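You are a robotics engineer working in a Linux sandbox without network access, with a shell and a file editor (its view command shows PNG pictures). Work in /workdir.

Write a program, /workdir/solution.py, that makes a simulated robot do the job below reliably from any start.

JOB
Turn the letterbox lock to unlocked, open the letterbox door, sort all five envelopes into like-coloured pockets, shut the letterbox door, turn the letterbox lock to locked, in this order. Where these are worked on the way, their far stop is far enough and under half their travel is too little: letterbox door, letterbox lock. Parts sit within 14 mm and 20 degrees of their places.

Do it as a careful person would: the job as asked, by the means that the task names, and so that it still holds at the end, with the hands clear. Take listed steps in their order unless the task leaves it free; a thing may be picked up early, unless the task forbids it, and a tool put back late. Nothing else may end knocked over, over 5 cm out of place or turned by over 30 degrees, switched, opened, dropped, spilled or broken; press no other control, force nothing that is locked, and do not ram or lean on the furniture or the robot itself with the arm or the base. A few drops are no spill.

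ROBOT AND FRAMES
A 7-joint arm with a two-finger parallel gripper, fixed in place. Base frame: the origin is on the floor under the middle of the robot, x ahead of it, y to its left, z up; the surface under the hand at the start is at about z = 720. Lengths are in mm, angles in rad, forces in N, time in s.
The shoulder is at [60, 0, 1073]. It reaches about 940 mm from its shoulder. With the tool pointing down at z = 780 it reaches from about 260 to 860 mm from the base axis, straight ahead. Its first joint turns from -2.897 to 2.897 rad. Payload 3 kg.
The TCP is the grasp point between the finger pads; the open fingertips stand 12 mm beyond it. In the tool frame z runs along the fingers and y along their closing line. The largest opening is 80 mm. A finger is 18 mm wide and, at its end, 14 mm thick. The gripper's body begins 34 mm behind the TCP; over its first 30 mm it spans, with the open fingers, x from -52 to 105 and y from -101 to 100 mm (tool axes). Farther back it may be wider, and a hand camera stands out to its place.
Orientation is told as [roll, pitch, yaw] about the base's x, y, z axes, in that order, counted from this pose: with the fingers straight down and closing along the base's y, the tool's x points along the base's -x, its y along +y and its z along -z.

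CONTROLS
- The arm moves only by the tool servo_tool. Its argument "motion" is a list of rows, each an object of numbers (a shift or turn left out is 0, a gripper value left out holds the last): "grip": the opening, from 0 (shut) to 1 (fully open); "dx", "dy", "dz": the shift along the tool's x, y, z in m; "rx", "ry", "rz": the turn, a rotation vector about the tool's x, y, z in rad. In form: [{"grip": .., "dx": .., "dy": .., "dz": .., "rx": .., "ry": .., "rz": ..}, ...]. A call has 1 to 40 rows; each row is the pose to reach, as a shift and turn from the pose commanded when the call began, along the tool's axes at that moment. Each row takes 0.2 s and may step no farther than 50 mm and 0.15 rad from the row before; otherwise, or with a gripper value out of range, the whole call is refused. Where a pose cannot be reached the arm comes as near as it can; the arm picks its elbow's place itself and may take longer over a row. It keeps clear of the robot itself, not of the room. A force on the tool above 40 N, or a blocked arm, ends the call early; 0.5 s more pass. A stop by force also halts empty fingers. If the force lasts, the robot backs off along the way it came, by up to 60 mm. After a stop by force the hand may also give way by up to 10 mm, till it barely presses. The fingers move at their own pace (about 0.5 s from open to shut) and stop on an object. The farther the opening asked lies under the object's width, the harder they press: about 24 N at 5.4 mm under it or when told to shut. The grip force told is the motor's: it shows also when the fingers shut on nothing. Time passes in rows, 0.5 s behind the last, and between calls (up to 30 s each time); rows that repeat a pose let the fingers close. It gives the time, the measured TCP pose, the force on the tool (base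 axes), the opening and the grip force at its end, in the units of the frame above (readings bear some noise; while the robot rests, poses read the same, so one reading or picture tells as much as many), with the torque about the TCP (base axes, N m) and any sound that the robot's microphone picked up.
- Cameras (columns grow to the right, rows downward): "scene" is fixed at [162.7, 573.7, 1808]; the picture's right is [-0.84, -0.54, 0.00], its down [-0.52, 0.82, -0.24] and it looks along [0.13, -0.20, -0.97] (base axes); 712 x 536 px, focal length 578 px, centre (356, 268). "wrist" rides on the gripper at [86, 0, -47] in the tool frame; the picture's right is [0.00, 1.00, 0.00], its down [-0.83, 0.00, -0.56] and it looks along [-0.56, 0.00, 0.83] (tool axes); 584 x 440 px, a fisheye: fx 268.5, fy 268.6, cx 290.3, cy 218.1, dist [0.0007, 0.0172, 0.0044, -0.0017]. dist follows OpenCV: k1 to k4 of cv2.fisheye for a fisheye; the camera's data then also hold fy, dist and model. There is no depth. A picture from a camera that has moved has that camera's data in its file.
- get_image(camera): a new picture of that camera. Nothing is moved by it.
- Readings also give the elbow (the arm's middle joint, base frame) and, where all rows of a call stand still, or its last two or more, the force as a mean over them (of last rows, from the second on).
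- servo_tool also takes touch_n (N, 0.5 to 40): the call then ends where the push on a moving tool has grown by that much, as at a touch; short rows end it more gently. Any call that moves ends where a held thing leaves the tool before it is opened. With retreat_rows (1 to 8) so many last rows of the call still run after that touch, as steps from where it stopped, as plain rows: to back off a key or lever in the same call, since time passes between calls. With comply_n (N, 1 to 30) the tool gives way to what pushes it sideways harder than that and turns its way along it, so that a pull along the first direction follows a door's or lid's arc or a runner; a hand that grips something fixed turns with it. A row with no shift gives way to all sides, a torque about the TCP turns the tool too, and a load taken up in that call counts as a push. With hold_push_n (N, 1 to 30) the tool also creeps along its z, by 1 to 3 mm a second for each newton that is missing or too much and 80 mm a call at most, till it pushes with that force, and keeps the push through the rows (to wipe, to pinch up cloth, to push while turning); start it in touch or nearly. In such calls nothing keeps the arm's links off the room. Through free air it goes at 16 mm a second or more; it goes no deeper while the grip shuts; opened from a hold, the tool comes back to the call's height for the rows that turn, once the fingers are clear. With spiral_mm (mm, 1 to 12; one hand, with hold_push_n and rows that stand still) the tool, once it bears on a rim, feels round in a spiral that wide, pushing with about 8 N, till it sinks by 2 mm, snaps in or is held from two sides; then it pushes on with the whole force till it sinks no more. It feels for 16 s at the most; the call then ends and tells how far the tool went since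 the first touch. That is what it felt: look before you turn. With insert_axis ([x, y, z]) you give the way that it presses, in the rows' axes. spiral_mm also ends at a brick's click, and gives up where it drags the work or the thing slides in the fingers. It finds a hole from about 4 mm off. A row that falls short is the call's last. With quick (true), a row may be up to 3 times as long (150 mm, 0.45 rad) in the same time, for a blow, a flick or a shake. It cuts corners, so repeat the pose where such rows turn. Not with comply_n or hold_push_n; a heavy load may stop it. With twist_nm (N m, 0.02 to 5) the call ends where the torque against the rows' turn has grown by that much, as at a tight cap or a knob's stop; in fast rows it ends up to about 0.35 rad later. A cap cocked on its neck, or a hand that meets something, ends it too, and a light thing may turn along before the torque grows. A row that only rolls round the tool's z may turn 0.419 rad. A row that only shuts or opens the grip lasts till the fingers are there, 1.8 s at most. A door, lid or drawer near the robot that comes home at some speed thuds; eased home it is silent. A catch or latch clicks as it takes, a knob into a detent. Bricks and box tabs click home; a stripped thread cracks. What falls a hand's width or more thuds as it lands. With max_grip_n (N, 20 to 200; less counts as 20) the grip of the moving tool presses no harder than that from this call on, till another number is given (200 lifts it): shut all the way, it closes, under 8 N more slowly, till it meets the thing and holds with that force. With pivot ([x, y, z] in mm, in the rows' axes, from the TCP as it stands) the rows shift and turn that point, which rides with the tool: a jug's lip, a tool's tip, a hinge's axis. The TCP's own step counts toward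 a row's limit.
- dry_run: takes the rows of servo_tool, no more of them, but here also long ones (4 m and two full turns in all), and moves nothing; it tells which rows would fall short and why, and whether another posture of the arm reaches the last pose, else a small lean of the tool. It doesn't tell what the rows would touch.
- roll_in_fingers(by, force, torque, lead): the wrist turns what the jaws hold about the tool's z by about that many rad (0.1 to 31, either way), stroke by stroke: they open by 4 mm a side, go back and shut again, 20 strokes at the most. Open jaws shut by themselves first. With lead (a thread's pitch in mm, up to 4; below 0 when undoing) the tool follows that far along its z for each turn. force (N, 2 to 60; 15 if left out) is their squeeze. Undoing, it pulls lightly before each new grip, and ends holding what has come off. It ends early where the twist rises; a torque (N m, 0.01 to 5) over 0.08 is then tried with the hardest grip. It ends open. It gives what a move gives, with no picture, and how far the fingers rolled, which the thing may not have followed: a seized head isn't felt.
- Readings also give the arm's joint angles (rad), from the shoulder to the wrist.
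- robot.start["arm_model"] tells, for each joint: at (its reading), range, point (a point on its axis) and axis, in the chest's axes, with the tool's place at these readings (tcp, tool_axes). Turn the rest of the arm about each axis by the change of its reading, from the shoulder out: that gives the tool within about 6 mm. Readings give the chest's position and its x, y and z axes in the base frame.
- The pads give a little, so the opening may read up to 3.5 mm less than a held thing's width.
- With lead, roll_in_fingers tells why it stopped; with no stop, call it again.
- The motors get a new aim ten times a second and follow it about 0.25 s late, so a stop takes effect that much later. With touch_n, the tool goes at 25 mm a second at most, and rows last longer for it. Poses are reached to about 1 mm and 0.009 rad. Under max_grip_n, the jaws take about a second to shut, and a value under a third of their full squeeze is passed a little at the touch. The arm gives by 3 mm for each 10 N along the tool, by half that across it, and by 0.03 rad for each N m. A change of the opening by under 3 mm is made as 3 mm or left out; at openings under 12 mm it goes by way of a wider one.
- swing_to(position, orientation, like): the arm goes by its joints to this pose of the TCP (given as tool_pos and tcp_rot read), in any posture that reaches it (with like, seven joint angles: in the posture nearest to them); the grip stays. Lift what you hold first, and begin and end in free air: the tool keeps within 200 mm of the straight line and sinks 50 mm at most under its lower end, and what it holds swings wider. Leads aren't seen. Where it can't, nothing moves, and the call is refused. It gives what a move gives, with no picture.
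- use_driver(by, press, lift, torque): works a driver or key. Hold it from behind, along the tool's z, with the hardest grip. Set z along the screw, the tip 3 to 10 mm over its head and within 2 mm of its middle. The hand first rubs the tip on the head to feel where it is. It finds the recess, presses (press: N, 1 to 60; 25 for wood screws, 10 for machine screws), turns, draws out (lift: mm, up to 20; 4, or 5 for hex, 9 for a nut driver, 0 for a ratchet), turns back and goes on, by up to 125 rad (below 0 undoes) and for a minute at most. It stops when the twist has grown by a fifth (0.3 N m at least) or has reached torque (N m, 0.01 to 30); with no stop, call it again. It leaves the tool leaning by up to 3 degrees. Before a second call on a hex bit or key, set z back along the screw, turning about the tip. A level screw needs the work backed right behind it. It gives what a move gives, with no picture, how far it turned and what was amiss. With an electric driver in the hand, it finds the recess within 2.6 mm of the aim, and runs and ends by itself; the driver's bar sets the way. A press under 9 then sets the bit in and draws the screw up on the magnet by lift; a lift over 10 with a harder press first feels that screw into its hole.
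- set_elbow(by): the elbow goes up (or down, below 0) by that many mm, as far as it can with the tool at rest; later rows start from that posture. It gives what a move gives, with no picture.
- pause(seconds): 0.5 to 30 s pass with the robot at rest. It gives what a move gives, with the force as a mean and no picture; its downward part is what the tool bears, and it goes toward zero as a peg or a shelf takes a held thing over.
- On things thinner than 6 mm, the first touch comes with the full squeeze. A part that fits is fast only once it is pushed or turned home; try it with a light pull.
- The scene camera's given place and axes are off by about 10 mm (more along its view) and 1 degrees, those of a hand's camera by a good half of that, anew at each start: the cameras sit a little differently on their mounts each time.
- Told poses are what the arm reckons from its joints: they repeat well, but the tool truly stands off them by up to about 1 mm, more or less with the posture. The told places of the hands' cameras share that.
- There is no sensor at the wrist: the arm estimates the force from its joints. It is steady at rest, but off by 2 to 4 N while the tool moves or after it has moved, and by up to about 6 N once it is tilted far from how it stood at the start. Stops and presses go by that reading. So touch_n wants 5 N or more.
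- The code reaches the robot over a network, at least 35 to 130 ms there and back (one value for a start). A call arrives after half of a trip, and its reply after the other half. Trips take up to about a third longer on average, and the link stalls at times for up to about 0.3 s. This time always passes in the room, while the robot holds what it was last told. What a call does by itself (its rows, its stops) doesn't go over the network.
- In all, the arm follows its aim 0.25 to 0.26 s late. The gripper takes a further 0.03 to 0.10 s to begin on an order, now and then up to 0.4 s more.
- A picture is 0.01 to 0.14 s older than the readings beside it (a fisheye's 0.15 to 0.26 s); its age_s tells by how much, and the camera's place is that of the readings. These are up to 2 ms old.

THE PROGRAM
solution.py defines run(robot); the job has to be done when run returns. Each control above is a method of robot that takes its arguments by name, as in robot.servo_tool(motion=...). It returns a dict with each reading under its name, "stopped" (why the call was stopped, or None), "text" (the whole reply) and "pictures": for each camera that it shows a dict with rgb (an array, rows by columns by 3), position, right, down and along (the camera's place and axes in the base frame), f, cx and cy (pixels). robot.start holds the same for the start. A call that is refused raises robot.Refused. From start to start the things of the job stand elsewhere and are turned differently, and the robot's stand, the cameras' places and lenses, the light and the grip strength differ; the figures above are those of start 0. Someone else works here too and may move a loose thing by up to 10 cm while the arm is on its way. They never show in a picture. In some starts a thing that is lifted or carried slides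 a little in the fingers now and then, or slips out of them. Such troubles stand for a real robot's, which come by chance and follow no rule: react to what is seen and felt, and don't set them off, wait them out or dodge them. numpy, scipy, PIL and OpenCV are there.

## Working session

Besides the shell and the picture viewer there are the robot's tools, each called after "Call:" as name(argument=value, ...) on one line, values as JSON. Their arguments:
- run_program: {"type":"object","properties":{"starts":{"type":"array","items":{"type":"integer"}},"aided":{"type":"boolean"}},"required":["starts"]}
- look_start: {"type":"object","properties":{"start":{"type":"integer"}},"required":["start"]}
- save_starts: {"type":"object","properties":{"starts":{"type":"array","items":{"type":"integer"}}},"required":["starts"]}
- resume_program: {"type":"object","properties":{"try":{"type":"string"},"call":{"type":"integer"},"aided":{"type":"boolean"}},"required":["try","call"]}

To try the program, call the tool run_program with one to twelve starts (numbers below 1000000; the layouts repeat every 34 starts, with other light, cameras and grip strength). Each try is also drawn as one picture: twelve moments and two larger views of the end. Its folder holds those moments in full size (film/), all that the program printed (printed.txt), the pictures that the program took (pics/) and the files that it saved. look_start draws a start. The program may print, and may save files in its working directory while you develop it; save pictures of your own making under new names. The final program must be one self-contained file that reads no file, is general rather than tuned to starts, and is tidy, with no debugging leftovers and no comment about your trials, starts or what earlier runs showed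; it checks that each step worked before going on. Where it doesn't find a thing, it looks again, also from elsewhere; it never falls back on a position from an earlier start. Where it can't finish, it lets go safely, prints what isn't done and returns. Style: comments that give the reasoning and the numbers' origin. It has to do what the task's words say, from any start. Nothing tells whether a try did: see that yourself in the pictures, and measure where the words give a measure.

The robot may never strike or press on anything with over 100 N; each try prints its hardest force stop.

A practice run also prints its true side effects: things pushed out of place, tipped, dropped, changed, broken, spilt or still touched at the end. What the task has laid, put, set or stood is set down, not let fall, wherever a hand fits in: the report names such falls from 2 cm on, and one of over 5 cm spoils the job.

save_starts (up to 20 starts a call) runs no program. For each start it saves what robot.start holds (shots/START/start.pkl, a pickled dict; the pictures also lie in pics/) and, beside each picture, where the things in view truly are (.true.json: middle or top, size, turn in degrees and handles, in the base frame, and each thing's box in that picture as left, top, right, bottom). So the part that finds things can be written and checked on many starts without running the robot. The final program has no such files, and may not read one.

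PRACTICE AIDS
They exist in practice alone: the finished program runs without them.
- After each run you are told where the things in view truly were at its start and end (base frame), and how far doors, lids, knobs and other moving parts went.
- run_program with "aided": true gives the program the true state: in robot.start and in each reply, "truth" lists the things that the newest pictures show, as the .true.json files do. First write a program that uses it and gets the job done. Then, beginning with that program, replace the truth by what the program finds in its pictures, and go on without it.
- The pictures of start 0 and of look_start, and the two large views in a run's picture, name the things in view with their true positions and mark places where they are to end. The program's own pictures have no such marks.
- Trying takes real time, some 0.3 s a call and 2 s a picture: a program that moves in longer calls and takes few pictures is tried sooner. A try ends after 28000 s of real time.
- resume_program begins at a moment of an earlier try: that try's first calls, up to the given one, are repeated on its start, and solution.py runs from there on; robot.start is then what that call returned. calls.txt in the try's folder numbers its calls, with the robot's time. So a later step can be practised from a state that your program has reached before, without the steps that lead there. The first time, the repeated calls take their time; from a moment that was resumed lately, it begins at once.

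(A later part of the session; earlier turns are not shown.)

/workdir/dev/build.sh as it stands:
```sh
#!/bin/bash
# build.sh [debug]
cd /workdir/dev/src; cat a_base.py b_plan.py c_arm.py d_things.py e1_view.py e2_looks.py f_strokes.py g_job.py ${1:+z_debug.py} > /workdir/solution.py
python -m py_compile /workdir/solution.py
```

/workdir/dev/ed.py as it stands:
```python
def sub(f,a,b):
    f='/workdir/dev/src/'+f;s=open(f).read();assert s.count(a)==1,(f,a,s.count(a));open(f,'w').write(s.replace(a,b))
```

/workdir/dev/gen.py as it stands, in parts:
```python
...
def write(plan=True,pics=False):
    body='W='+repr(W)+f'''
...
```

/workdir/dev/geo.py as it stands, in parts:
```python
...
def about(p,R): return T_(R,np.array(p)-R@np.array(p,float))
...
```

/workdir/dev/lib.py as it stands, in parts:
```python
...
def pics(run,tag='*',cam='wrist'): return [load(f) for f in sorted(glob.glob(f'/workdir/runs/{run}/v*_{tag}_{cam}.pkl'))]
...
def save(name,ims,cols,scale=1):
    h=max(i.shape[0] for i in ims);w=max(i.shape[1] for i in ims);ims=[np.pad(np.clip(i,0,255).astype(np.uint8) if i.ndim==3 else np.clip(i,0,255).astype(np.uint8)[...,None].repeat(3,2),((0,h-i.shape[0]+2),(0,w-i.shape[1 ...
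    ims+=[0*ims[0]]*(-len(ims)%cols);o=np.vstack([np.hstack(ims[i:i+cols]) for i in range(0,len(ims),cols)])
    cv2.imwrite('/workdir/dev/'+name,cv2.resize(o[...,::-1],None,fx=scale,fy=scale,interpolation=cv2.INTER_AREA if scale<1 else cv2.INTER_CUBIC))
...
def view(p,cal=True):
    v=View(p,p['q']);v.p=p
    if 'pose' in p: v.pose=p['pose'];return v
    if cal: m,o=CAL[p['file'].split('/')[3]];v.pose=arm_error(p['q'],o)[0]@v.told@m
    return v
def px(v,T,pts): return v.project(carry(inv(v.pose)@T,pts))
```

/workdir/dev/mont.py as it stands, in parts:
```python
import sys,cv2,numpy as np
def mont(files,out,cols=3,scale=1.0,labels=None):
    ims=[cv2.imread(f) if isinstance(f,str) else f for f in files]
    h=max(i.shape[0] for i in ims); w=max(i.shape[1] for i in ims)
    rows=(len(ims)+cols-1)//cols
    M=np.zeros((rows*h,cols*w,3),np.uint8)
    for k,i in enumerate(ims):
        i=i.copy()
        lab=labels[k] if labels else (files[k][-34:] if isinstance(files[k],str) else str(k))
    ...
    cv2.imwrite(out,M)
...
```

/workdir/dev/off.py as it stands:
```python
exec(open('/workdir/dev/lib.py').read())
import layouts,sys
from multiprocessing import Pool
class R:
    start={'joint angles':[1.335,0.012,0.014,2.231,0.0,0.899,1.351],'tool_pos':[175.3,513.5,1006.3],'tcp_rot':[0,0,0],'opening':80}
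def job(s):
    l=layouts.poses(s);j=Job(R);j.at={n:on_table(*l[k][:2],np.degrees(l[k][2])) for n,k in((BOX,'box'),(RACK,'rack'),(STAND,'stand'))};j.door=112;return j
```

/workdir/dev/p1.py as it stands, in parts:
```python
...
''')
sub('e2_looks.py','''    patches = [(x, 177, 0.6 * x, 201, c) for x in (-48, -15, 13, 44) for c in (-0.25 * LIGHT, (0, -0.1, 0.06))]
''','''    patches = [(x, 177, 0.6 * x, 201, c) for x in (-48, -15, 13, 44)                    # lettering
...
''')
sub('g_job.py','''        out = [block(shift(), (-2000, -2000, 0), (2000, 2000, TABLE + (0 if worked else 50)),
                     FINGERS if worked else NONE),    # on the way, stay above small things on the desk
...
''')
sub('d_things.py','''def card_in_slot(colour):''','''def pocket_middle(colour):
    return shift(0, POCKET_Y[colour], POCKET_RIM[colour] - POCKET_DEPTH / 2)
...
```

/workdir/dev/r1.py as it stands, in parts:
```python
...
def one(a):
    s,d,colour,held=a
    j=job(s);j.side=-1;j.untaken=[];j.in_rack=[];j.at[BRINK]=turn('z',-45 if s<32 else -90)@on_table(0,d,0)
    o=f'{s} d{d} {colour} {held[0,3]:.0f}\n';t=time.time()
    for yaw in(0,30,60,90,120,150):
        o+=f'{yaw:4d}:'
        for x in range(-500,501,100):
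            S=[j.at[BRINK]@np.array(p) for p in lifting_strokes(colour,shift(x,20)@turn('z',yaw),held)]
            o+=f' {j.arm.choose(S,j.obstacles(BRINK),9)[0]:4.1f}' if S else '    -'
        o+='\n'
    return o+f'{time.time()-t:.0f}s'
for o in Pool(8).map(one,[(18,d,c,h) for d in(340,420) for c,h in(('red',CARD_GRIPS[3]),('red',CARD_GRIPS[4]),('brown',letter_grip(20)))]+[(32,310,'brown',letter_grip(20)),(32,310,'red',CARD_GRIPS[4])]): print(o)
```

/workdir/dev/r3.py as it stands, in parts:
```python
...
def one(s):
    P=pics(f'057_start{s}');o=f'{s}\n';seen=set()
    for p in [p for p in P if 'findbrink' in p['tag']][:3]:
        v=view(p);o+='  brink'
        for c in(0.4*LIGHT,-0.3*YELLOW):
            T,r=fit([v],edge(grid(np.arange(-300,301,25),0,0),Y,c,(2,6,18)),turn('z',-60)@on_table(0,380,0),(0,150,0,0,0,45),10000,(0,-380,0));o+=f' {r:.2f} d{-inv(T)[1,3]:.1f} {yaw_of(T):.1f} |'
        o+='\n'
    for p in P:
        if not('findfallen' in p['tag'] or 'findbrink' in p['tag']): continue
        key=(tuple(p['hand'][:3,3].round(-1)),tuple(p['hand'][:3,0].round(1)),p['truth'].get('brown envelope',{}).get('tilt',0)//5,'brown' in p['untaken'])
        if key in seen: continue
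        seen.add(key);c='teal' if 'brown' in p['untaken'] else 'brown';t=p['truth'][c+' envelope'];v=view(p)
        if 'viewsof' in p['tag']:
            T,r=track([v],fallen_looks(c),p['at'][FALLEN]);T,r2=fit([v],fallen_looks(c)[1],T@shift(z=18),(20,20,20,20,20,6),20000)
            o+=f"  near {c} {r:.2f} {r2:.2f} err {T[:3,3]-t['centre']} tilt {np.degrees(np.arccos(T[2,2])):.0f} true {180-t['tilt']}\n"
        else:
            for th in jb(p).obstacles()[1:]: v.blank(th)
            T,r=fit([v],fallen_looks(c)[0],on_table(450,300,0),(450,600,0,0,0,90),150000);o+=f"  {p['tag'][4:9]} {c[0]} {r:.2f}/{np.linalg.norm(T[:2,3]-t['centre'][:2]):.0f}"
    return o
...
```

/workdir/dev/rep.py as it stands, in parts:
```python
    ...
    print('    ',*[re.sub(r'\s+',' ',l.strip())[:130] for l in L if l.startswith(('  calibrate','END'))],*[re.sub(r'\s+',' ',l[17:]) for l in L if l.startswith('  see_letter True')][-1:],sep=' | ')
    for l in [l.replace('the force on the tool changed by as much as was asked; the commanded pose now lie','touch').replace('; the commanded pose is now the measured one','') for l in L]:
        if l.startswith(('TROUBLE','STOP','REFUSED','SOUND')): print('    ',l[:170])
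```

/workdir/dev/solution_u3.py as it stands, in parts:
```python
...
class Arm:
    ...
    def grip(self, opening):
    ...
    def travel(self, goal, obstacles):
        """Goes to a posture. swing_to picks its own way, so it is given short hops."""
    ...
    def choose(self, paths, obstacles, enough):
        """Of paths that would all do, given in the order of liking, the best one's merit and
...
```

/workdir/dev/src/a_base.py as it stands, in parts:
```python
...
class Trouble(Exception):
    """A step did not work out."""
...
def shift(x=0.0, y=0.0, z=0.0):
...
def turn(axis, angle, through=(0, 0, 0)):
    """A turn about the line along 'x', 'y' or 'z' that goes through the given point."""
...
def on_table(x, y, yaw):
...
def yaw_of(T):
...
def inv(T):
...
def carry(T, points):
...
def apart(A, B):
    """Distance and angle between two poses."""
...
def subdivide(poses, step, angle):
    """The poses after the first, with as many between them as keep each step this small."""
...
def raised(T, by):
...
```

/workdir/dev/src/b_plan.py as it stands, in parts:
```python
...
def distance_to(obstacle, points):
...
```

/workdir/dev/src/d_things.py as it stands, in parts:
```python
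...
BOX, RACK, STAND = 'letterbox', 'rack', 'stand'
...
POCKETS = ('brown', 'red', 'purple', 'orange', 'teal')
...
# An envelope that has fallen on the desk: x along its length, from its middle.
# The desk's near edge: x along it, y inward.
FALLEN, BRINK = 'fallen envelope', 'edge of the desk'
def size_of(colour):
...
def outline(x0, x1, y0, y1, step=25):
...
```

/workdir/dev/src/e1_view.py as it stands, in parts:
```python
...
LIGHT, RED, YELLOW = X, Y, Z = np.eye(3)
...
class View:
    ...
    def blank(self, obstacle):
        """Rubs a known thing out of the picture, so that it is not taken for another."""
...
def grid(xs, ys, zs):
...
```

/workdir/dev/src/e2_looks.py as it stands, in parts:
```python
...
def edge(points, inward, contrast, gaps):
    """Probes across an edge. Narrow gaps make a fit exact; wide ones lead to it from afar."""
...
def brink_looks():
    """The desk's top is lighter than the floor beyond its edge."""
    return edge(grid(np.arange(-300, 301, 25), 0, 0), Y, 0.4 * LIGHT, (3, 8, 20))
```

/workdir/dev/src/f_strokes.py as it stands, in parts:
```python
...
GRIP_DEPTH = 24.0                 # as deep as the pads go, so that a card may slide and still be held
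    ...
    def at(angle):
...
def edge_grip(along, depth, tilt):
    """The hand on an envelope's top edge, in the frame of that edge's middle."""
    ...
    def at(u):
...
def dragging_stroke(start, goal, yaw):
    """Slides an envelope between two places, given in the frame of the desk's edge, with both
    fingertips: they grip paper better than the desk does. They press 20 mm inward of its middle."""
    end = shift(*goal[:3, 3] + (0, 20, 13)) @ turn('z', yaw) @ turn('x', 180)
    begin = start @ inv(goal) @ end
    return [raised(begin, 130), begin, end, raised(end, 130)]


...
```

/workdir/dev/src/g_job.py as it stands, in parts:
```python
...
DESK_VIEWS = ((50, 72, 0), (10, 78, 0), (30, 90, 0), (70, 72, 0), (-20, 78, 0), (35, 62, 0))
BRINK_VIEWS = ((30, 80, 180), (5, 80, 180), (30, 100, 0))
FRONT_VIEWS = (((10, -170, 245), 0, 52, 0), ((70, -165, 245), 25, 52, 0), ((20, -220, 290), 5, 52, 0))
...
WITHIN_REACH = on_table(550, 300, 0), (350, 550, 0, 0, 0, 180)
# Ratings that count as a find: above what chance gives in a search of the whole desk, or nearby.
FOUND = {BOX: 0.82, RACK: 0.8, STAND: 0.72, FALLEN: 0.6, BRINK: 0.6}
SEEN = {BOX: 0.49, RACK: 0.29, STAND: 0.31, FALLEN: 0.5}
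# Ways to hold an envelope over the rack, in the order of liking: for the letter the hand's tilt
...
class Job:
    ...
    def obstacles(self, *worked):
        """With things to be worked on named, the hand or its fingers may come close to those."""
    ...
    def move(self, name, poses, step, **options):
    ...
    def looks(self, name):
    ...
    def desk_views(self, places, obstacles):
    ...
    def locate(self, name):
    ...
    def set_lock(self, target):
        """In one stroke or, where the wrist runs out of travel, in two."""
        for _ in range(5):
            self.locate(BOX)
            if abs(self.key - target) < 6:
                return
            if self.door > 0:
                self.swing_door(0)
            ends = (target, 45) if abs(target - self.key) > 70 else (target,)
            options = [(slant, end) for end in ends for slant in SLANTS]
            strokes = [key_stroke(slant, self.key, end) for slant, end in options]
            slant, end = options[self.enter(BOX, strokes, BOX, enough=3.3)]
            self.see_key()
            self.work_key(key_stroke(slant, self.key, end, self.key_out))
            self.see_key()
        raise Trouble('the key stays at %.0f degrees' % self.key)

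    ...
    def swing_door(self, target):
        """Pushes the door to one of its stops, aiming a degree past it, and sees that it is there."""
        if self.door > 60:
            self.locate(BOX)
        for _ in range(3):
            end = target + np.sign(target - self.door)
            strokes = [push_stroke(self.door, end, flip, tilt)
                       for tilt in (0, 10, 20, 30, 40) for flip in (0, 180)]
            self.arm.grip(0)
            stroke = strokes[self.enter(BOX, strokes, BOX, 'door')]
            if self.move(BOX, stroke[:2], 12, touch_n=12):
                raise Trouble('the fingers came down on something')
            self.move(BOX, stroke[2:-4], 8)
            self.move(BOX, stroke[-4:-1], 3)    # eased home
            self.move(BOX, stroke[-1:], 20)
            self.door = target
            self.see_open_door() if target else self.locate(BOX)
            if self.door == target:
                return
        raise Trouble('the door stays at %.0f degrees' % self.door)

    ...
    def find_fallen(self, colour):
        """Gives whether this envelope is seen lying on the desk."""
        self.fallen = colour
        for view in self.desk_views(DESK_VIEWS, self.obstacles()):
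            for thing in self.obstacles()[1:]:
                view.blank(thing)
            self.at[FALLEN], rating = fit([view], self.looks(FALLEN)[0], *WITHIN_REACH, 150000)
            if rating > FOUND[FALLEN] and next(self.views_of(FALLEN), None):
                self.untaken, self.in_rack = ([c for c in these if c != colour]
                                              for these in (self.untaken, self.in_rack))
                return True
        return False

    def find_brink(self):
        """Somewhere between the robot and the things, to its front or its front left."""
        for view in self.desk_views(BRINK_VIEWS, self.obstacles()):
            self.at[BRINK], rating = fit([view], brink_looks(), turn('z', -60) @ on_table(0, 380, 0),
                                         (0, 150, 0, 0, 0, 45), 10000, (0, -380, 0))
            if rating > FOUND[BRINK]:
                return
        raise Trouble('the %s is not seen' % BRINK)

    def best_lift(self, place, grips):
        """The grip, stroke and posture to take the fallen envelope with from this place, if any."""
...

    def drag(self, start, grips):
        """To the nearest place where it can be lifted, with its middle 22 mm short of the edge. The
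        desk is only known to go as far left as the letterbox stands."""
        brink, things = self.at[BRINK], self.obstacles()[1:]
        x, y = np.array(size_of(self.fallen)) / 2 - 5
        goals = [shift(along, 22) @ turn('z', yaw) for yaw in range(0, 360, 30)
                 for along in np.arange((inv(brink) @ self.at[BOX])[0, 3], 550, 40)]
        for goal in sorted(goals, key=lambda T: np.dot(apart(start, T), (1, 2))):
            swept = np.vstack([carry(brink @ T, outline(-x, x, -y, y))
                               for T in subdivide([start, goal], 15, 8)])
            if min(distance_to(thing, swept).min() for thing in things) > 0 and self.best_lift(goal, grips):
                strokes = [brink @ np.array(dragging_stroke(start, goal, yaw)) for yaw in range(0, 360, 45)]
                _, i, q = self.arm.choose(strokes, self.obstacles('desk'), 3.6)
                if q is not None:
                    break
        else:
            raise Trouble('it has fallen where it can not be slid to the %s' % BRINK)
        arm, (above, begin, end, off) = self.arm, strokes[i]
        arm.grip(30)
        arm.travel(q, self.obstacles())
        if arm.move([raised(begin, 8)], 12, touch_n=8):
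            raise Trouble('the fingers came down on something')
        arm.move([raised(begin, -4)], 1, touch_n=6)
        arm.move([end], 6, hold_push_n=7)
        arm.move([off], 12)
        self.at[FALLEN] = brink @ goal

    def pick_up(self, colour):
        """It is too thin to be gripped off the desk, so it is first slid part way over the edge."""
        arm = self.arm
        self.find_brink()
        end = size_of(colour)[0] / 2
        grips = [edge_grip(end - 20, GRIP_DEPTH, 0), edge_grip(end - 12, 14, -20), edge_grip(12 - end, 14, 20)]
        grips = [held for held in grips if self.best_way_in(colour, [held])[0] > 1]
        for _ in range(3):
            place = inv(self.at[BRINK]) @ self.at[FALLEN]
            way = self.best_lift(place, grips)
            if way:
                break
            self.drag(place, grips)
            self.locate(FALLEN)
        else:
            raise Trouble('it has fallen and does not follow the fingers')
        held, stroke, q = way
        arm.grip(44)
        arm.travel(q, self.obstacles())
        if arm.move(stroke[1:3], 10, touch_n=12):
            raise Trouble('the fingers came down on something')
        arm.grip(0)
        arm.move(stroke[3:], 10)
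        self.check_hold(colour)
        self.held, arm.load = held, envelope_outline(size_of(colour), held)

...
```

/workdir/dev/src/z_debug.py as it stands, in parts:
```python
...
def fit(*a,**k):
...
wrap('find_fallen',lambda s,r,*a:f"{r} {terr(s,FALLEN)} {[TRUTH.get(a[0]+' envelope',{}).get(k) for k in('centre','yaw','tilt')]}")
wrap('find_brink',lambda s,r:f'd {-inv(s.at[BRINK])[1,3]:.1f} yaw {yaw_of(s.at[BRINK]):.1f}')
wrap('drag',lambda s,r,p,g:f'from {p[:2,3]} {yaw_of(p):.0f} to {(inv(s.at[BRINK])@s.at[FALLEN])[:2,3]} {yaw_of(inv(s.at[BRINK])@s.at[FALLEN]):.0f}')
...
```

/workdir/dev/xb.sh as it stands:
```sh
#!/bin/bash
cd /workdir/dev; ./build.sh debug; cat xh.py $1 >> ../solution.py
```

```bash
cd /workdir/dev; sed -n '/DROPPED brown/,$p' ../runs/057_start66/log.txt | grep -v '^look' | cut -c1-170 | head -22
PYTHONPATH=. python - <<'E'
from ed import sub
sub('e2_looks.py','''    """The desk's top is lighter than the floor beyond its edge."""
    return edge(grid(np.arange(-300, 301, 25), 0, 0), Y, 0.4 * LIGHT, (3, 8, 20))
''','''    """The desk's top is lighter than the robot's foot beyond its edge, and bluer than the floor."""
    spots = grid(np.arange(-250, 501, 25), 0, 0)
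    return np.vstack([edge(spots, Y, contrast, (3, 12)) for contrast in (0.3 * LIGHT, -0.25 * YELLOW)])
''')
s=open('src/g_job.py').read()
a=s.index('    def drag(self');b=s.index('    def pick_up(self')
s=s[:a]+'''    def places_for_fallen(self, start, grips):
        """Where to slide it to: the nearest places on the desk's edge that it can be lifted from,
        and failing those the roomiest ones round about. It may slide off a thing, but not into one.
        To the left, the desk is only known to go as far as the letterbox stands."""
        brink, things = self.at[BRINK], self.obstacles()[1:]
        x, y = np.array(size_of(self.fallen)) / 2 - 8
        leftmost = min((inv(brink) @ self.at[BOX])[0, 3], start[0, 3])

        def gaps(place):
            rim = carry(brink @ place, outline(-x, x, -y, y) + 5 * Z)
            return np.array([distance_to(thing, rim) for thing in things])

        def free(goal):
            over = np.array([gaps(T) < 0 for T in [start] + subdivide([start, goal], 15, 8)])
            return not over[-1].any() and not (over[1:] & ~over[:-1]).any()

        # With its middle 22 mm short of the edge, it does not tip over it.
        on_brink = [shift(along, 22) @ turn('z', yaw) for along in np.arange(leftmost, 550, 40)
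                    for yaw in range(0, 360, 30)]
        for goal in sorted(on_brink, key=lambda T: np.dot(apart(start, T), (1, 2))):
            if free(goal) and self.best_lift(goal, grips):
                yield goal
        round_about = [shift(*by) @ start for by in grid(*[np.arange(-120, 121, 30)] * 2, 0)]
        for goal in sorted(round_about, key=lambda T: -gaps(T).min()):
            if goal[0, 3] >= leftmost and goal[1, 3] > 22 and gaps(goal).min() > gaps(start).min() and free(goal):
                yield goal

    def drag(self, start, grips):
        arm = self.arm
        for goal in self.places_for_fallen(start, grips):
            strokes = [self.at[BRINK] @ dragging_stroke(start, goal, yaw) for yaw in range(0, 360, 45)]
            _, i, q = arm.choose(strokes, self.obstacles('desk'), 3.6)
            if q is not None:
                break
        else:
            raise Trouble('it has fallen where it can not be slid to the %s' % BRINK)
        _, begin, end, _ = strokes[i]
        arm.grip(30)
        arm.travel(q, self.obstacles())
        arm.move([raised(begin, -4)], 4, touch_n=7)
        with suppress(Trouble):    # if it has been leaning on something, the fingers end off their plan
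            arm.move([end], 6, hold_push_n=7)
        arm.move([raised(arm.pose, 130)], 12)
        self.at[FALLEN] = self.at[BRINK] @ goal
        self.locate(FALLEN)

'''+s[b:]
open('src/g_job.py','w').write(s)
sub('g_job.py','''            self.drag(place, grips)
            self.locate(FALLEN)
''','''            self.drag(place, grips)
''')
sub('g_job.py','''        for _ in range(3):
            place = inv''','''        for _ in range(5):
            place = inv''')
sub('f_strokes.py','return [raised(begin, 130), begin, end, raised(end, 130)]','return np.array([raised(begin, 130), begin, end, raised(end, 130)])')
sub('g_job.py','BRINK_VIEWS = ((30, 80, 180), (5, 80, 180), (30, 100, 0))','BRINK_VIEWS = ((35, 80, 180), (5, 80, 180))')
sub('g_job.py','FALLEN: 0.6, BRINK: 0.6}','FALLEN: 0.58, BRINK: 0.4}')
sub('g_job.py','FALLEN: 0.5}','FALLEN: 0.46}')
sub('g_job.py','''        for view in self.desk_views(DESK_VIEWS, self.obstacles()):
            for thing in self.obstacles()[1:]:
                view.blank(thing)
            self.at[FALLEN], rating = fit([view], self.looks(FALLEN)[0], *WITHIN_REACH, 150000)
''','''        for view in self.desk_views(BRINK_VIEWS + DESK_VIEWS, self.obstacles()):
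            for thing in self.obstacles()[1:]:
                view.blank(thing)
            self.at[FALLEN], rating = fit([view], self.looks(FALLEN)[0], on_table(450, 250, 0),
                                          (450, 600, 0, 0, 0, 90), 150000)
''')
E
cat > r4.py <<'E'
exec(open('off.py').read())
def one(a):
    s,c=a;P=pics(f'057_start{s}');P=[p for p in P if 'findbrink' in p['tag'] and ('brown' in p['untaken'])==(c=='teal')];p=P[0]
    j=Job(R);j.at=dict(p['at']);j.door=p['door'];j.untaken=[];j.side=p['side'];j.in_rack=list(POCKETS[1:4]);j.fallen=c
    j.at[BRINK],r=fit([view(p)],brink_looks(),turn('z',-60)@on_table(0,380,0),(0,150,0,0,0,45),10000,(0,-380,0))
    o=f'{s} {c} brink {r:.2f} d{-inv(j.at[BRINK])[1,3]:.1f} {yaw_of(j.at[BRINK]):.1f}';end=size_of(c)[0]/2
    grips=[edge_grip(end-20,GRIP_DEPTH,0),edge_grip(end-12,14,-20),edge_grip(12-end,14,20)];place=inv(j.at[BRINK])@j.at[FALLEN];t=time.time()
    for k in range(5):
        o+=f'\n   at {place[:2,3]} {yaw_of(place):.0f}'
        if j.best_lift(place,grips): o+=' LIFT';break
        for n,goal in enumerate(j.places_for_fallen(place,grips)):
            m,i,q=j.arm.choose([j.at[BRINK]@dragging_stroke(place,goal,y) for y in range(0,360,45)],j.obstacles('desk'),3.6)
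            if q is not None: o+=f' n{n} merit {m:.1f}';break
        else: o+=' STUCK';break
        place=goal
    return o+f' {time.time()-t:.0f}s'
for o in Pool(2).map(one,((54,'brown'),(56,'brown'),(62,'brown'),(66,'teal'),(66,'brown'))): print(o)
E
time OMP_NUM_THREADS=1 python r4.py
```

```text
DROPPED brown [ 493.2  280.8 1067.5] [[423.0, 297.0, 720.0], -28.0, 180]
TROUBLE dl.deliver steepen_grip it slipped out of the fingers 0.73
  fit find_fallen 0.96
  measure fallen envelope q0.93 moved 6.9 err[-0.9  0.1  0. ] -179.9 door 112.0
  find_fallen True err[-0.9  0.1  0. ] -179.9 [[423.0, 297.0, 720.0], -28.0, 180]
  fit find_brink 0.92
  find_brink d 278.1 yaw -89.8
  way brown 2.9 (0, (0, -10, 0))
  way brown 3.2 (0, (0, -10, 0))
  way brown 3.3 (0, (180, -10, 0))
STOP pick_up.drag.move.f stopped in row 10: the force on the tool changed by as much as was asked; the commanded pose now lie [1.0, 0.8, 3.7] [439.8, 288.1, 733.3]
  drag from [-354.5  145.1] -118 to [-311.8   22. ] -90
  measure fallen envelope q0.89 moved 2.6 err[-1.6 -0.2  0. ] -179.3 door 112.0
  pick_up held [ 95.   0. -24.] op 0.5
  way brown 3.0 (0, (0, -10, 0))
  enter dl.deliver.place 0
  placetrack 0.35 [5.  1.3]
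STOP dl.deliver.place.move.f stopped in row 10: the force on the tool changed by as much as was asked; the commanded pose now lie [0.7, 0.7, 4.9] [626.2, 14.5, 827.0]
  measure rack q0.50 moved 0.9 err[1.6 0.6 0. ] 0.2 door 112.0
  fit in_pocket 0.79
  measure letterbox q0.77 moved 1.8 err[ 0.6 -0.4  0.7] -1.0 door 112.0
  enter swing_door 0
54 brown brink 0.70 d334.8 -45.4
   at [-58.1 250.7] 121 n3 merit 1.5
   at [-206.3   22. ] 90 LIFT 17s
56 brown brink 0.73 d377.8 -44.8
   at [-3.  73.8] 16 n0 merit 3.3
   at [-88.5  22. ] -90 LIFT 9s
62 brown brink 0.59 d333.3 -45.6
   at [-15.6  53.5] 100 n0 merit 3.5
   at [-75.6  23.5] 100 STUCK 47s
66 teal brink 0.78 d278.9 -90.0
   at [173.  296.5] -79 n0 merit 3.7
   at [287.3  22. ] -90 LIFT 1s
66 brown brink 0.79 d278.9 -90.0
   at [-355.9  143.3] -118 n0 merit 4.2
   at [-355.9   22. ] -90 LIFT 3s
real	0m58.356s
user	1m20.256s
sys	0m0.367s
```

```bash
cd /workdir/dev; PYTHONPATH=. python - <<'E'
from ed import sub
sub('e2_looks.py','''    """The desk's top is lighter than the robot's foot beyond its edge, and bluer than the floor."""
    spots = grid(np.arange(-250, 501, 25), 0, 0)
    return np.vstack([edge(spots, Y, contrast, (3, 12)) for contrast in (0.3 * LIGHT, -0.25 * YELLOW)])
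''','''    """The desk's top is lighter than the robot's foot beyond its edge, and bluer than the floor."""
    sides = (grid(np.arange(15, 800, 35), 0, 0), Y), (grid(0, np.arange(15, 120, 20), 0), X)
    return np.vstack([edge(*side, contrast, (3, 12, 30))
                      for side in sides for contrast in (0.3 * LIGHT, -0.25 * YELLOW)])
''')
sub('d_things.py',"# The desk's near edge: x along it, y inward.","# The desk's near edge: x along it from its left end, y inward.")
sub('g_job.py','''            self.at[BRINK], rating = fit([view], brink_looks(), turn('z', -60) @ on_table(0, 380, 0),
                                         (0, 150, 0, 0, 0, 45), 10000, (0, -380, 0))
''','''            self.at[BRINK], rating = fit([view], brink_looks(), turn('z', -60) @ on_table(-450, 380, 0),
                                         (400, 300, 0, 0, 0, 45), 100000, (450, -380, 0))
''')
sub('g_job.py','''It may slide off a thing, but not into one.
        To the left, the desk is only known to go as far as the letterbox stands."""''','''It may slide off a thing, but not into one."""''')
sub('g_job.py','''        leftmost = min((inv(brink) @ self.at[BOX])[0, 3], start[0, 3])
''','')
sub('g_job.py','''        on_brink = [shift(along, 22) @ turn('z', yaw) for along in np.arange(leftmost, 550, 40)
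                    for yaw in range(0, 360, 30)]
''','''        on_brink = [shift(along, 22) @ turn('z', yaw)
                    for along in range(90, 1100, 40) for yaw in range(0, 360, 30)]
''')
sub('g_job.py',"if goal[0, 3] >= leftmost and goal[1, 3] > 22 and gaps(goal).min() > gaps(start).min() and free(goal):","if goal[:2, 3].min() > 60 and gaps(goal).min() > gaps(start).min() and free(goal):")
sub('z_debug.py',"f'd {-inv(s.at[BRINK])[1,3]:.1f} yaw","f'd {-inv(s.at[BRINK])[:2,3]} yaw")
E
sed -i "s/turn('z',-60)@on_table(0,380,0),(0,150,0,0,0,45),10000,(0,-380,0)/turn('z',-60)@on_table(-450,380,0),(400,300,0,0,0,45),100000,(450,-380,0)/; s/d{-inv(j.at\[BRINK\])\[1,3\]:.1f}/d{-inv(j.at[BRINK])[:2,3]}/" r4.py; time OMP_NUM_THREADS=1 python r4.py; python - <<'E'
exec(open('lib.py').read())
for s in(54,56,62,66):
    for p in [p for p in pics(f'057_start{s}') if 'findbrink' in p['tag']][:3]:
        T,r=fit([view(p)],brink_looks(),turn('z',-60)@on_table(-450,380,0),(400,300,0,0,0,45),100000,(450,-380,0));print(s,round(r,2),-inv(T)[:2,3],round(yaw_of(T),1),px(view(p),T,[0,0,0])*.75)
E
```

```text
54 brown brink 0.65 d[-545.4  335.5] -45.0
   at [479.8 250.5] 120 n4 merit 1.5
   at [330.  22.] 90 LIFT 20s
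56 brown brink 0.76 d[-506.2  378.4] -45.0
   at [501.6  73.3] 16 n0 merit 3.3
   at [410.  22.] -90 LIFT 12s
62 brown brink 0.61 d[-409.3  332. ] -45.3
   at [383.9  54.9] 100 n0 merit 3.6
   at [290.  22.] 90 LIFT 11s
66 teal brink 0.80 d[-550.6  278. ] -89.8
   at [782.9 297. ] -79 n0 merit 3.7
   at [890.  22.] -90 LIFT 1s
66 brown brink 0.79 d[-547.6  277.7] -89.8
   at [251.3 145.4] -118 n0 merit 4.1
   at [250.  22.] -90 LIFT 4s
54 0.65 [-545.4  335.5] -45.0 [ 56.7 174.2]
54 0.65 [-547.7  334.7] -45.0 [ 55.3 173.9]
54 0.65 [-547.4  335. ] -45.2 [ 56.7 174.1]
56 0.76 [-506.2  378.4] -45.0 [ 61.1 160.9]
56 0.76 [-506.1  377.8] -45.0 [ 61.4 160.9]
56 0.76 [-505.7  378.4] -44.9 [ 60.7 161.6]
62 0.61 [-409.3  332. ] -45.3 [ 78.1 165. ]
62 0.68 [-412.1  330.6] -45.1 [ 85.8 215.6]
62 0.69 [-411.3  332.2] -45.4 [368.3  57.5]
66 0.8 [-550.6  278. ] -89.8 [99.6 73.3]
66 0.8 [-546.6  278.6] -89.8 [100.5  74.3]
66 0.81 [-549.2  277.9] -89.9 [99.3 73. ]
real	0m37.320s
user	1m5.852s
sys	0m1.280s
```

```bash
cd /workdir/dev; ./xb.sh xinj.py
```

```text
(no output)
```

Call:
run_program(starts=[54,56,60,62,41,47], aided=true)

```text
start 54: the program ran to its end; ended at 1031 s after 552 calls; force stops 1, the hardest at 40 N; side effects: stamp was pushed out of place; picture: runs/058_start54/film.png
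truly, at the start (base frame, mm): letterbox door middle [300.0, 661.0, 858.0], turned to 0.0 degrees (shut 0.0, open 112.0); sorting rack middle [523.0, 487.0, 776.0], turned -113.0 degrees; red envelope middle [450.0, 260.0, 781.0], turned -43.0 degrees; purple envelope middle [406.0, 214.0, 781.0], turned -43.0 degrees; orange envelope middle [472.0, 283.0, 781.0], turned -43.0 degrees; teal envelope middle [428.0, 237.0, 781.0], turned -43.0 degrees; black key middle [328.0, 608.0, 863.0], turned 36.0 degrees; letterbox middle [337.0, 687.0, 866.0], turned -54.0 degrees; letter stand middle [437.0, 246.0, 738.0], turned -43.0 degrees
truly, at the end (base frame, mm): letterbox lock middle [341.0, 610.0, 863.0], turned to 1.0 degrees (shut 0.0, open 90.0); letterbox door middle [298.0, 662.0, 858.0], turned to 0.0 degrees (shut 0.0, open 112.0); sorting rack middle [523.0, 487.0, 776.0], turned -113.0 degrees; brown envelope middle [469.0, 513.0, 791.0], turned 67.0 degrees; red envelope middle [497.0, 495.0, 796.0], turned -113.0 degrees; purple envelope middle [528.0, 485.0, 806.0], turned -113.0 degrees; orange envelope middle [558.0, 476.0, 816.0], turned -113.0 degrees; teal envelope middle [588.0, 459.0, 827.0], turned -114.0 degrees; black key middle [323.0, 608.0, 863.0], turned 33.0 degrees; letterbox middle [335.0, 687.0, 866.0], turned -57.0 degrees
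truly, parts that move: letterbox door turns from 0 (shut) to 112 (open) degrees: 0 at the start, 0 to 112 on the way, 0 at the end; letterbox lock turns from 0 (shut) to 90 (open) degrees: 0 at the start, 0 to 89.2 on the way, 1 at the end; letter scale tare button slides from 0 (shut) to 2 (open) mm: -0 at the start, -0 to -0 on the way, -0 at the end

start 56: the program ran to its end; ended at 874 s after 516 calls; force stops 0; side effects: none; picture: runs/058_start56/film.png
truly, at the start (base frame, mm): letterbox door middle [395.0, 610.0, 858.0], turned to 0.0 degrees (shut 0.0, open 112.0); sorting rack middle [636.0, 482.0, 776.0], turned 78.0 degrees; brown envelope middle [422.0, 656.0, 832.0], turned -112.0 degrees; red envelope middle [505.0, 275.0, 781.0], turned -40.0 degrees; purple envelope middle [464.0, 226.0, 781.0], turned -40.0 degrees; orange envelope middle [525.0, 299.0, 781.0], turned -40.0 degrees; teal envelope middle [484.0, 250.0, 781.0], turned -40.0 degrees; black key middle [447.0, 580.0, 863.0], turned 68.0 degrees; letterbox middle [412.0, 651.0, 866.0], turned -22.0 degrees
truly, at the end (base frame, mm): letterbox lock middle [461.0, 596.0, 863.0], turned to 1.9 degrees (shut 0.0, open 90.0); letterbox door middle [396.0, 613.0, 858.0], turned to 0.1 degrees (shut 0.0, open 112.0); sorting rack middle [636.0, 482.0, 776.0], turned 78.0 degrees; brown envelope middle [695.0, 471.0, 791.0], turned -102.0 degrees; red envelope middle [662.0, 474.0, 796.0], turned -102.0 degrees; purple envelope middle [631.0, 485.0, 806.0], turned -102.0 degrees; orange envelope middle [600.0, 491.0, 816.0], turned -102.0 degrees; teal envelope middle [534.0, 366.0, 775.0], turned -53.0 degrees; black key middle [446.0, 574.0, 862.0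], turned 75.0 degrees; letterbox middle [411.0, 655.0, 866.0], turned -21.0 degrees; letter stand middle [493.0, 260.0, 738.0], turned -40.0 degrees
truly, parts that move: letterbox door turns from 0 (shut) to 112 (open) degrees: 0 at the start, 0 to 112 on the way, 0.1 at the end; letterbox lock turns from 0 (shut) to 90 (open) degrees: 0 at the start, 0 to 87.3 on the way, 1.9 at the end; letter scale tare button slides from 0 (shut) to 2 (open) mm: -0 at the start, -0 to -0 on the way, -0 at the end
Not done: sort the teal envelope (it has fallen where it can not be slid to the edge of the desk).

start 60: the program ran to its end; ended at 1015 s after 642 calls; force stops 1, the hardest at 40 N; side effects: letter on the floor; picture: runs/058_start60/film.png
truly, at the start (base frame, mm): letterbox door middle [368.0, 686.0, 858.0], turned to 0.0 degrees (shut 0.0, open 112.0); sorting rack middle [651.0, 493.0, 776.0], turned 130.0 degrees; red envelope middle [585.0, 274.0, 781.0], turned -48.0 degrees; purple envelope middle [538.0, 231.0, 781.0], turned -48.0 degrees; orange envelope middle [609.0, 296.0, 781.0], turned -48.0 degrees; teal envelope middle [561.0, 252.0, 781.0], turned -48.0 degrees; black key middle [381.0, 628.0, 863.0], turned 20.0 degrees; letterbox middle [410.0, 702.0, 866.0], turned -70.0 degrees
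truly, at the end (base frame, mm): letterbox lock middle [401.0, 627.0, 863.0], turned to 0.4 degrees (shut 0.0, open 90.0); letterbox door middle [370.0, 686.0, 858.0], turned to 0.0 degrees (shut 0.0, open 112.0); sorting rack middle [651.0, 493.0, 776.0], turned 130.0 degrees; red envelope middle [664.0, 504.0, 796.0], turned -50.0 degrees; purple envelope middle [640.0, 483.0, 807.0], turned 130.0 degrees; orange envelope middle [615.0, 463.0, 816.0], turned 130.0 degrees; teal envelope middle [535.0, 298.0, 811.0], turned -139.0 degrees; black key middle [383.0, 628.0, 863.0], turned 22.0 degrees; letterbox middle [411.0, 703.0, 866.0], turned -68.0 degrees
truly, parts that move: letterbox door turns from 0 (shut) to 112 (open) degrees: 0 at the start, 0 to 112 on the way, 0 at the end; letterbox lock turns from 0 (shut) to 90 (open) degrees: 0 at the start, 0 to 89.6 on the way, 0.4 at the end; letter scale tare button slides from 0 (shut) to 2 (open) mm: -0 at the start, -0 to -0 on the way, -0 at the end
Not done: sort the teal envelope (it was lost on the way).
Not done: sort the brown envelope (it was lost on the way).

start 62: the program ran to its end; ended at 1347 s after 870 calls; force stops 0; side effects: none; picture: runs/058_start62/film.png
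truly, at the start (base frame, mm): letterbox lock middle [442.0, 455.0, 863.0], turned to 0.0 degrees (shut 0.0, open 90.0); letterbox door middle [392.0, 500.0, 858.0], turned to 0.0 degrees (shut 0.0, open 112.0); sorting rack middle [680.0, 372.0, 776.0], turned 142.0 degrees; red envelope middle [493.0, 196.0, 781.0], turned -63.0 degrees; purple envelope middle [436.0, 167.0, 781.0], turned -63.0 degrees; orange envelope middle [522.0, 211.0, 781.0], turned -63.0 degrees; teal envelope middle [465.0, 182.0, 781.0], turned -63.0 degrees; letter stand middle [476.0, 188.0, 738.0], turned -63.0 degrees; black key middle [425.0, 450.0, 863.0], turned 42.0 degrees; letterbox middle [425.0, 530.0, 866.0], turned -48.0 degrees; rubber stamp middle [778.0, 121.0, 759.0], turned -57.0 degrees
truly, at the end (base frame, mm): letterbox lock middle [434.0, 454.0, 863.0], turned to 0.0 degrees (shut 0.0, open 90.0); letterbox door middle [388.0, 503.0, 858.0], turned to 0.0 degrees (shut 0.0, open 112.0); sorting rack middle [680.0, 372.0, 776.0], turned 142.0 degrees; brown envelope middle [446.0, 225.0, 762.0], turned 18.0 degrees; red envelope middle [689.0, 387.0, 796.0], turned 142.0 degrees; purple envelope middle [673.0, 359.0, 806.0], turned 142.0 degrees; orange envelope middle [651.0, 336.0, 816.0], turned 142.0 degrees; teal envelope middle [566.0, 200.0, 750.0], turned -95.0 degrees; black key middle [417.0, 451.0, 863.0], turned 37.0 degrees; letterbox middle [423.0, 530.0, 866.0], turned -52.0 degrees; letter stand middle [478.0, 189.0, 738.0], turned -63.0 degrees
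truly, parts that move: letterbox lock turns from 0 (shut) to 90 (open) degrees: 0 at the start, 0 to 89.5 on the way, 0 at the end; letterbox door turns from 0 (shut) to 112 (open) degrees: 0 at the start, 0 to 112 on the way, 0 at the end
Not done: sort the teal envelope (it was lost on the way).
Not done: sort the brown envelope (it has fallen where it can not be slid to the edge of the desk).

start 41: the program ran to its end; ended at 766 s after 427 calls; force stops 0; side effects: none; picture: runs/058_start41/film.png
truly, at the start (base frame, mm): letterbox door middle [310.0, 549.0, 858.0], turned to 0.0 degrees (shut 0.0, open 112.0); sorting rack middle [563.0, 358.0, 776.0], turned 130.0 degrees; brown envelope middle [358.0, 570.0, 832.0], turned -147.0 degrees; red envelope middle [413.0, 240.0, 781.0], turned -54.0 degrees; purple envelope middle [361.0, 202.0, 781.0], turned -54.0 degrees; orange envelope middle [439.0, 259.0, 781.0], turned -54.0 degrees; teal envelope middle [387.0, 221.0, 781.0], turned -54.0 degrees; black key middle [334.0, 495.0, 863.0], turned 33.0 degrees; letterbox middle [348.0, 573.0, 866.0], turned -57.0 degrees; letter stand middle [397.0, 229.0, 738.0], turned -54.0 degrees
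truly, at the end (base frame, mm): letterbox lock middle [346.0, 504.0, 863.0], turned to 2.1 degrees (shut 0.0, open 90.0); letterbox door middle [306.0, 558.0, 858.0], turned to 0.0 degrees (shut 0.0, open 112.0); sorting rack middle [563.0, 358.0, 776.0], turned 130.0 degrees; brown envelope middle [124.0, 396.0, 720.0], turned 10.0 degrees; red envelope middle [580.0, 379.0, 796.0], turned 130.0 degrees; purple envelope middle [559.0, 354.0, 806.0], turned 130.0 degrees; orange envelope middle [531.0, 338.0, 816.0], turned -50.0 degrees; teal envelope middle [507.0, 316.0, 826.0], turned -50.0 degrees; black key middle [329.0, 503.0, 863.0], turned 31.0 degrees; letterbox middle [344.0, 581.0, 866.0], turned -59.0 degrees; letter stand middle [398.0, 230.0, 738.0], turned -53.0 degrees
truly, parts that move: letterbox door turns from 0 (shut) to 112 (open) degrees: 0 at the start, 0 to 112 on the way, 0 at the end; letterbox lock turns from 0 (shut) to 90 (open) degrees: 0 at the start, 0 to 87.6 on the way, 2.1 at the end
Not done: sort the brown envelope (it has fallen where it can not be slid to the edge of the desk).

start 47: the program ran to its end; ended at 920 s after 533 calls; force stops 0; side effects: none; picture: runs/058_start47/film.png
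truly, at the start (base frame, mm): letterbox door middle [390.0, 543.0, 858.0], turned to 0.0 degrees (shut 0.0, open 112.0); sorting rack middle [707.0, 393.0, 776.0], turned 100.0 degrees; red envelope middle [499.0, 219.0, 781.0], turned -55.0 degrees; purple envelope middle [446.0, 183.0, 781.0], turned -55.0 degrees; orange envelope middle [525.0, 238.0, 781.0], turned -55.0 degrees; teal envelope middle [472.0, 201.0, 781.0], turned -55.0 degrees; black key middle [415.0, 489.0, 863.0], turned 34.0 degrees; letterbox middle [426.0, 568.0, 866.0], turned -56.0 degrees; letter stand middle [483.0, 208.0, 738.0], turned -55.0 degrees
truly, at the end (base frame, mm): 
truly, parts that move: letterbox door turns from 0 (shut) to 112 (open) degrees: 0 at the start, 0 to 112 on the way, 112 at the end; letterbox lock turns from 0 (shut) to 90 (open) degrees: 0 at the start, 0 to 89.8 on the way, 89.8 at the end
Not done: sort the teal envelope (it has fallen where it can not be slid to the edge of the desk).
```

```bash
cd /workdir/dev; f(){ sed -n "/DROPPED $2/,\$p" ../runs/058_start$1/log.txt | grep -v -E '^look|  way|  fit|  enter' | sed 's/stopped in row [0-9]*: the force on the tool changed by as much as was asked; the commanded pose now lie/touch/; s/; the commanded pose is now the measured one//; s/fallen envelope//' | cut -c1-150 | head -$3; echo; }; f 54 teal 16; f 60 brown 12; f 41 brown 5;  tail -12 ../runs/058_start47/log.txt | cut -c1-200; tail -3 ../runs/058_start47/calls.txt; cat ../runs/058_start47/printed.txt | tail; grep -E 'see_key|work_key' ../runs/058_start56/log.txt | grep -v fit | tail -3
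```

```text
DROPPED teal [ 625.5  338.5 1068.8] [[635.0, 358.0, 721.0], -114.0, 180]
TROUBLE dl.deliver.place enter it slipped out of the fingers 0.71
  measure  q0.92 moved 17.7 err[-1.1 -1.9  0. ] 179.5 door 112.0
  find_fallen True err[-1.1 -1.9  0. ] 179.5 [[635.0, 358.0, 721.0], -114.0, 180]
  find_brink d [-551.3  332.2] yaw -45.4
STOP pick_up.drag.move.f touch [0.8, -0.4, 2.4] [648.2, 373.5, 734.1]
  measure  q0.93 moved 72.5 err[-2.3 -0.6  0. ] -179.9 door 112.0
  drag from [739.5 371.8] 111 to [818.3 419.6] 96
STOP pick_up.drag.move.f touch [1.3, -1.3, 3.2] [736.3, 352.0, 734.3]
  measure  q0.64 moved 118.1 err[-0.1 -1.4  0. ] -179.8 door 112.0
  drag from [818.3 419.6] 96 to [905.5 137.3] 90
STOP pick_up.drag.move.f touch [0.8, -1.8, 2.4] [598.3, 90.8, 733.9]
  measure  q0.92 moved 5.8 err[-0.6 -2.4  0. ] 179.2 door 112.0
  drag from [905.5 137.3] 90 to [891.2  27.5] 90
  pick_up held [ 90.   0. -24.] op 1.5
  placetrack 0.37 [0.9 0.1]

DROPPED brown [ -50.9  628.5 1258. ] [[-546.0, 520.0, 0.0], -160.0, 180]
TROUBLE dl.deliver steepen_grip it slipped out of the fingers 0.77
TROUBLE find_fallen.views_of measure the  is not seen 0.17
TROUBLE find_fallen.views_of measure the  is not seen 0.18
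TROUBLE find_fallen.views_of measure the  is not seen 0.15
  find_fallen False err[-1227.5   801.1     0. ] 107.9 [[-546.0, 520.0, 0.0], -160.0, 180]
TROUBLE  sort it was lost on the way 0.54
  find_fallen False err[-1227.6   800.9     0. ] 108.6 [[-546.0, 520.0, 0.0], -160.0, 180]
TROUBLE  sort it was lost on the way 0.56
TROUBLE find_fallen.views_of measure the  is not seen 0.27
TROUBLE find_fallen.views_of measure the  is not seen 0.34
  find_fallen False err[-1227.4   800.7     0. ] 108.7 [[-546.0, 520.0, 0.0], -160.0, 180]

DROPPED brown [ 149.4  420.3 1046.3] [[124.0, 396.0, 720.0], 10.0, 180]
TROUBLE dl.deliver steepen_grip it slipped out of the fingers 0.75
  measure  q0.90 moved 6.8 err[-0.4  3.2  0. ] 0.9 door 112.0
  find_fallen True err[-0.4  3.2  0. ] 0.9 [[124.0, 396.0, 720.0], 10.0, 180]
  find_brink d [-145.2  282.3] yaw -44.9

  fit see_key 0.92
  fit see_key 0.52
  see_key out 0.0 key 90.3
  work_key t909 op24.1 box[425.0, 569.0, 866.0] -57.0 0 door 112.0 lock 89.8
look v62_setlock-seekey t912 op79.9 box[425.0, 569.0, 866.0] -57.0 0 door 112.0 lock 89.8
  measure letterbox q0.71 moved 5.0 err[-4.5 -1.6 -0.2] -3.0 door 0.0
  fit see_key 0.9
  fit see_key 0.83
  see_key out 0.0 key 0.4
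look v63_setlock-locate-viewsof t920 op79.9 box[425.0, 569.0, 866.0] -57.0 0 door 112.0 lock 89.8
  measure letterbox q0.82 moved 1.2 err[-4.4 -0.8 -0.4] -3.2 door 0.0
END t920 op79.9 box[425.0, 569.0, 866.0] -57.0 0 door 112.0 lock 89.8 cpu 121
531 918.5 s swing_to
532 919.8 s pause
533 919.8 s get_image
Not done: sort the teal envelope (it has fallen where it can not be slid to the edge of the desk).
  see_key out 0.0 key 89.6
  work_key t861 op24.0 box[411.0, 655.0, 866.0] -21.0 0 door 0.1 lock 1.9
  see_key out 8.0 key 0.0
```

```bash
cd /workdir/dev; python - <<'E'
exec(open('lib.py').read())
ims=[[p for p in pics(f'058_start{s}') if 'findbrink' in p['tag']][k]['rgb'] for s,k in((41,0),(47,0),(62,-1))]
ims+=[cv2.imread(f'/workdir/runs/058_start{s}/film.png')[600:,a:a+584,::-1] for s,a in((47,30),(47,670),(56,670))]
save('m1.png',ims,3,.8)
E
f(){ sed -n "/DROPPED $2/,\$p" ../runs/058_start$1/log.txt | grep -v -E '^look|  way|  fit|  enter' | sed 's/stopped in row [0-9]*: the force on the tool changed by as much as was asked; the commanded pose now lie/touch/; s/; the commanded pose is now the measured one//; s/fallen envelope//' | cut -c1-150 | head -$3; echo; }; f 47 brown 12; f 62 brown 12; grep -h 'force on the tool \(rose\|exce\|above\)\|STOP' ../runs/058_start{54,60}/log.txt | grep -v 'as much as' | cut -c1-250
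```

```text
DROPPED brown [ 623.3  121.1 1140.9] [[436.0, 566.0, 832.0], -147.0, 70]
TROUBLE dl.deliver steepen_grip it slipped out of the fingers 0.77
  measure  q0.66 moved 13.4 err[ 92.4 492.5   0. ] 173.3 door 112.0
  find_fallen True err[ 92.4 492.5   0. ] 173.3 [[436.0, 566.0, 832.0], -147.0, 70]
  find_brink d [-401.3  331.8] yaw -45.3
STOP pick_up.drag.move.f touch [-0.9, -0.8, 0.5] [637.3, 119.4, 757.6]
  measure  q0.91 moved 53.7 err[205.5 534.8   0. ] 173.3 door 112.0
  drag from [769.3 185.9] 72 to [787.8  66.5] 72
  pick_up held [103.   0. -14.] op 0.4
  placetrack 0.36 [3.5 0. ]
STOP dl.deliver.place.move.f touch [-0.8, -0.4, 1.8] [768.2, 289.0, 837.0]
  measure rack q0.44 moved 5.7 err[ 0.4 -1.3  0. ] 1.0 door 112.0

DROPPED brown [ 356.1  344.6 1318.1] [[446.0, 225.0, 762.0], 18.0, 5]
TROUBLE dl.deliver steepen_grip it slipped out of the fingers 0.76
TROUBLE find_fallen.views_of measure the  is not seen 0.4
TROUBLE find_fallen.views_of measure the  is not seen 0.39
TROUBLE find_fallen.views_of measure the  is not seen 0.38
TROUBLE find_fallen.views_of measure the  is not seen 0.38
TROUBLE find_fallen.views_of measure the  is not seen 0.39
TROUBLE find_fallen.views_of measure the  is not seen 0.39
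TROUBLE find_fallen.views_of measure the  is not seen 0.39
TROUBLE find_fallen.views_of measure the  is not seen 0.39
TROUBLE find_fallen.views_of measure the  is not seen 0.4
TROUBLE find_fallen.views_of measure the  is not seen 0.39

STOP pick_up.drag.move.f stopped in row 34: the force on the tool passed its limit at 40 N (the readings are from after the s [0.0, -1.5, 3.2] [198.0, 342.4, 733.4]
STOP dl.deliver.place.grip.f stopped in row 2: the force on the tool passed its limit at 40 N (the readings are from after the st [-1.5, -2.4, 1.4] [660.0, 503.6, 826.6]
```

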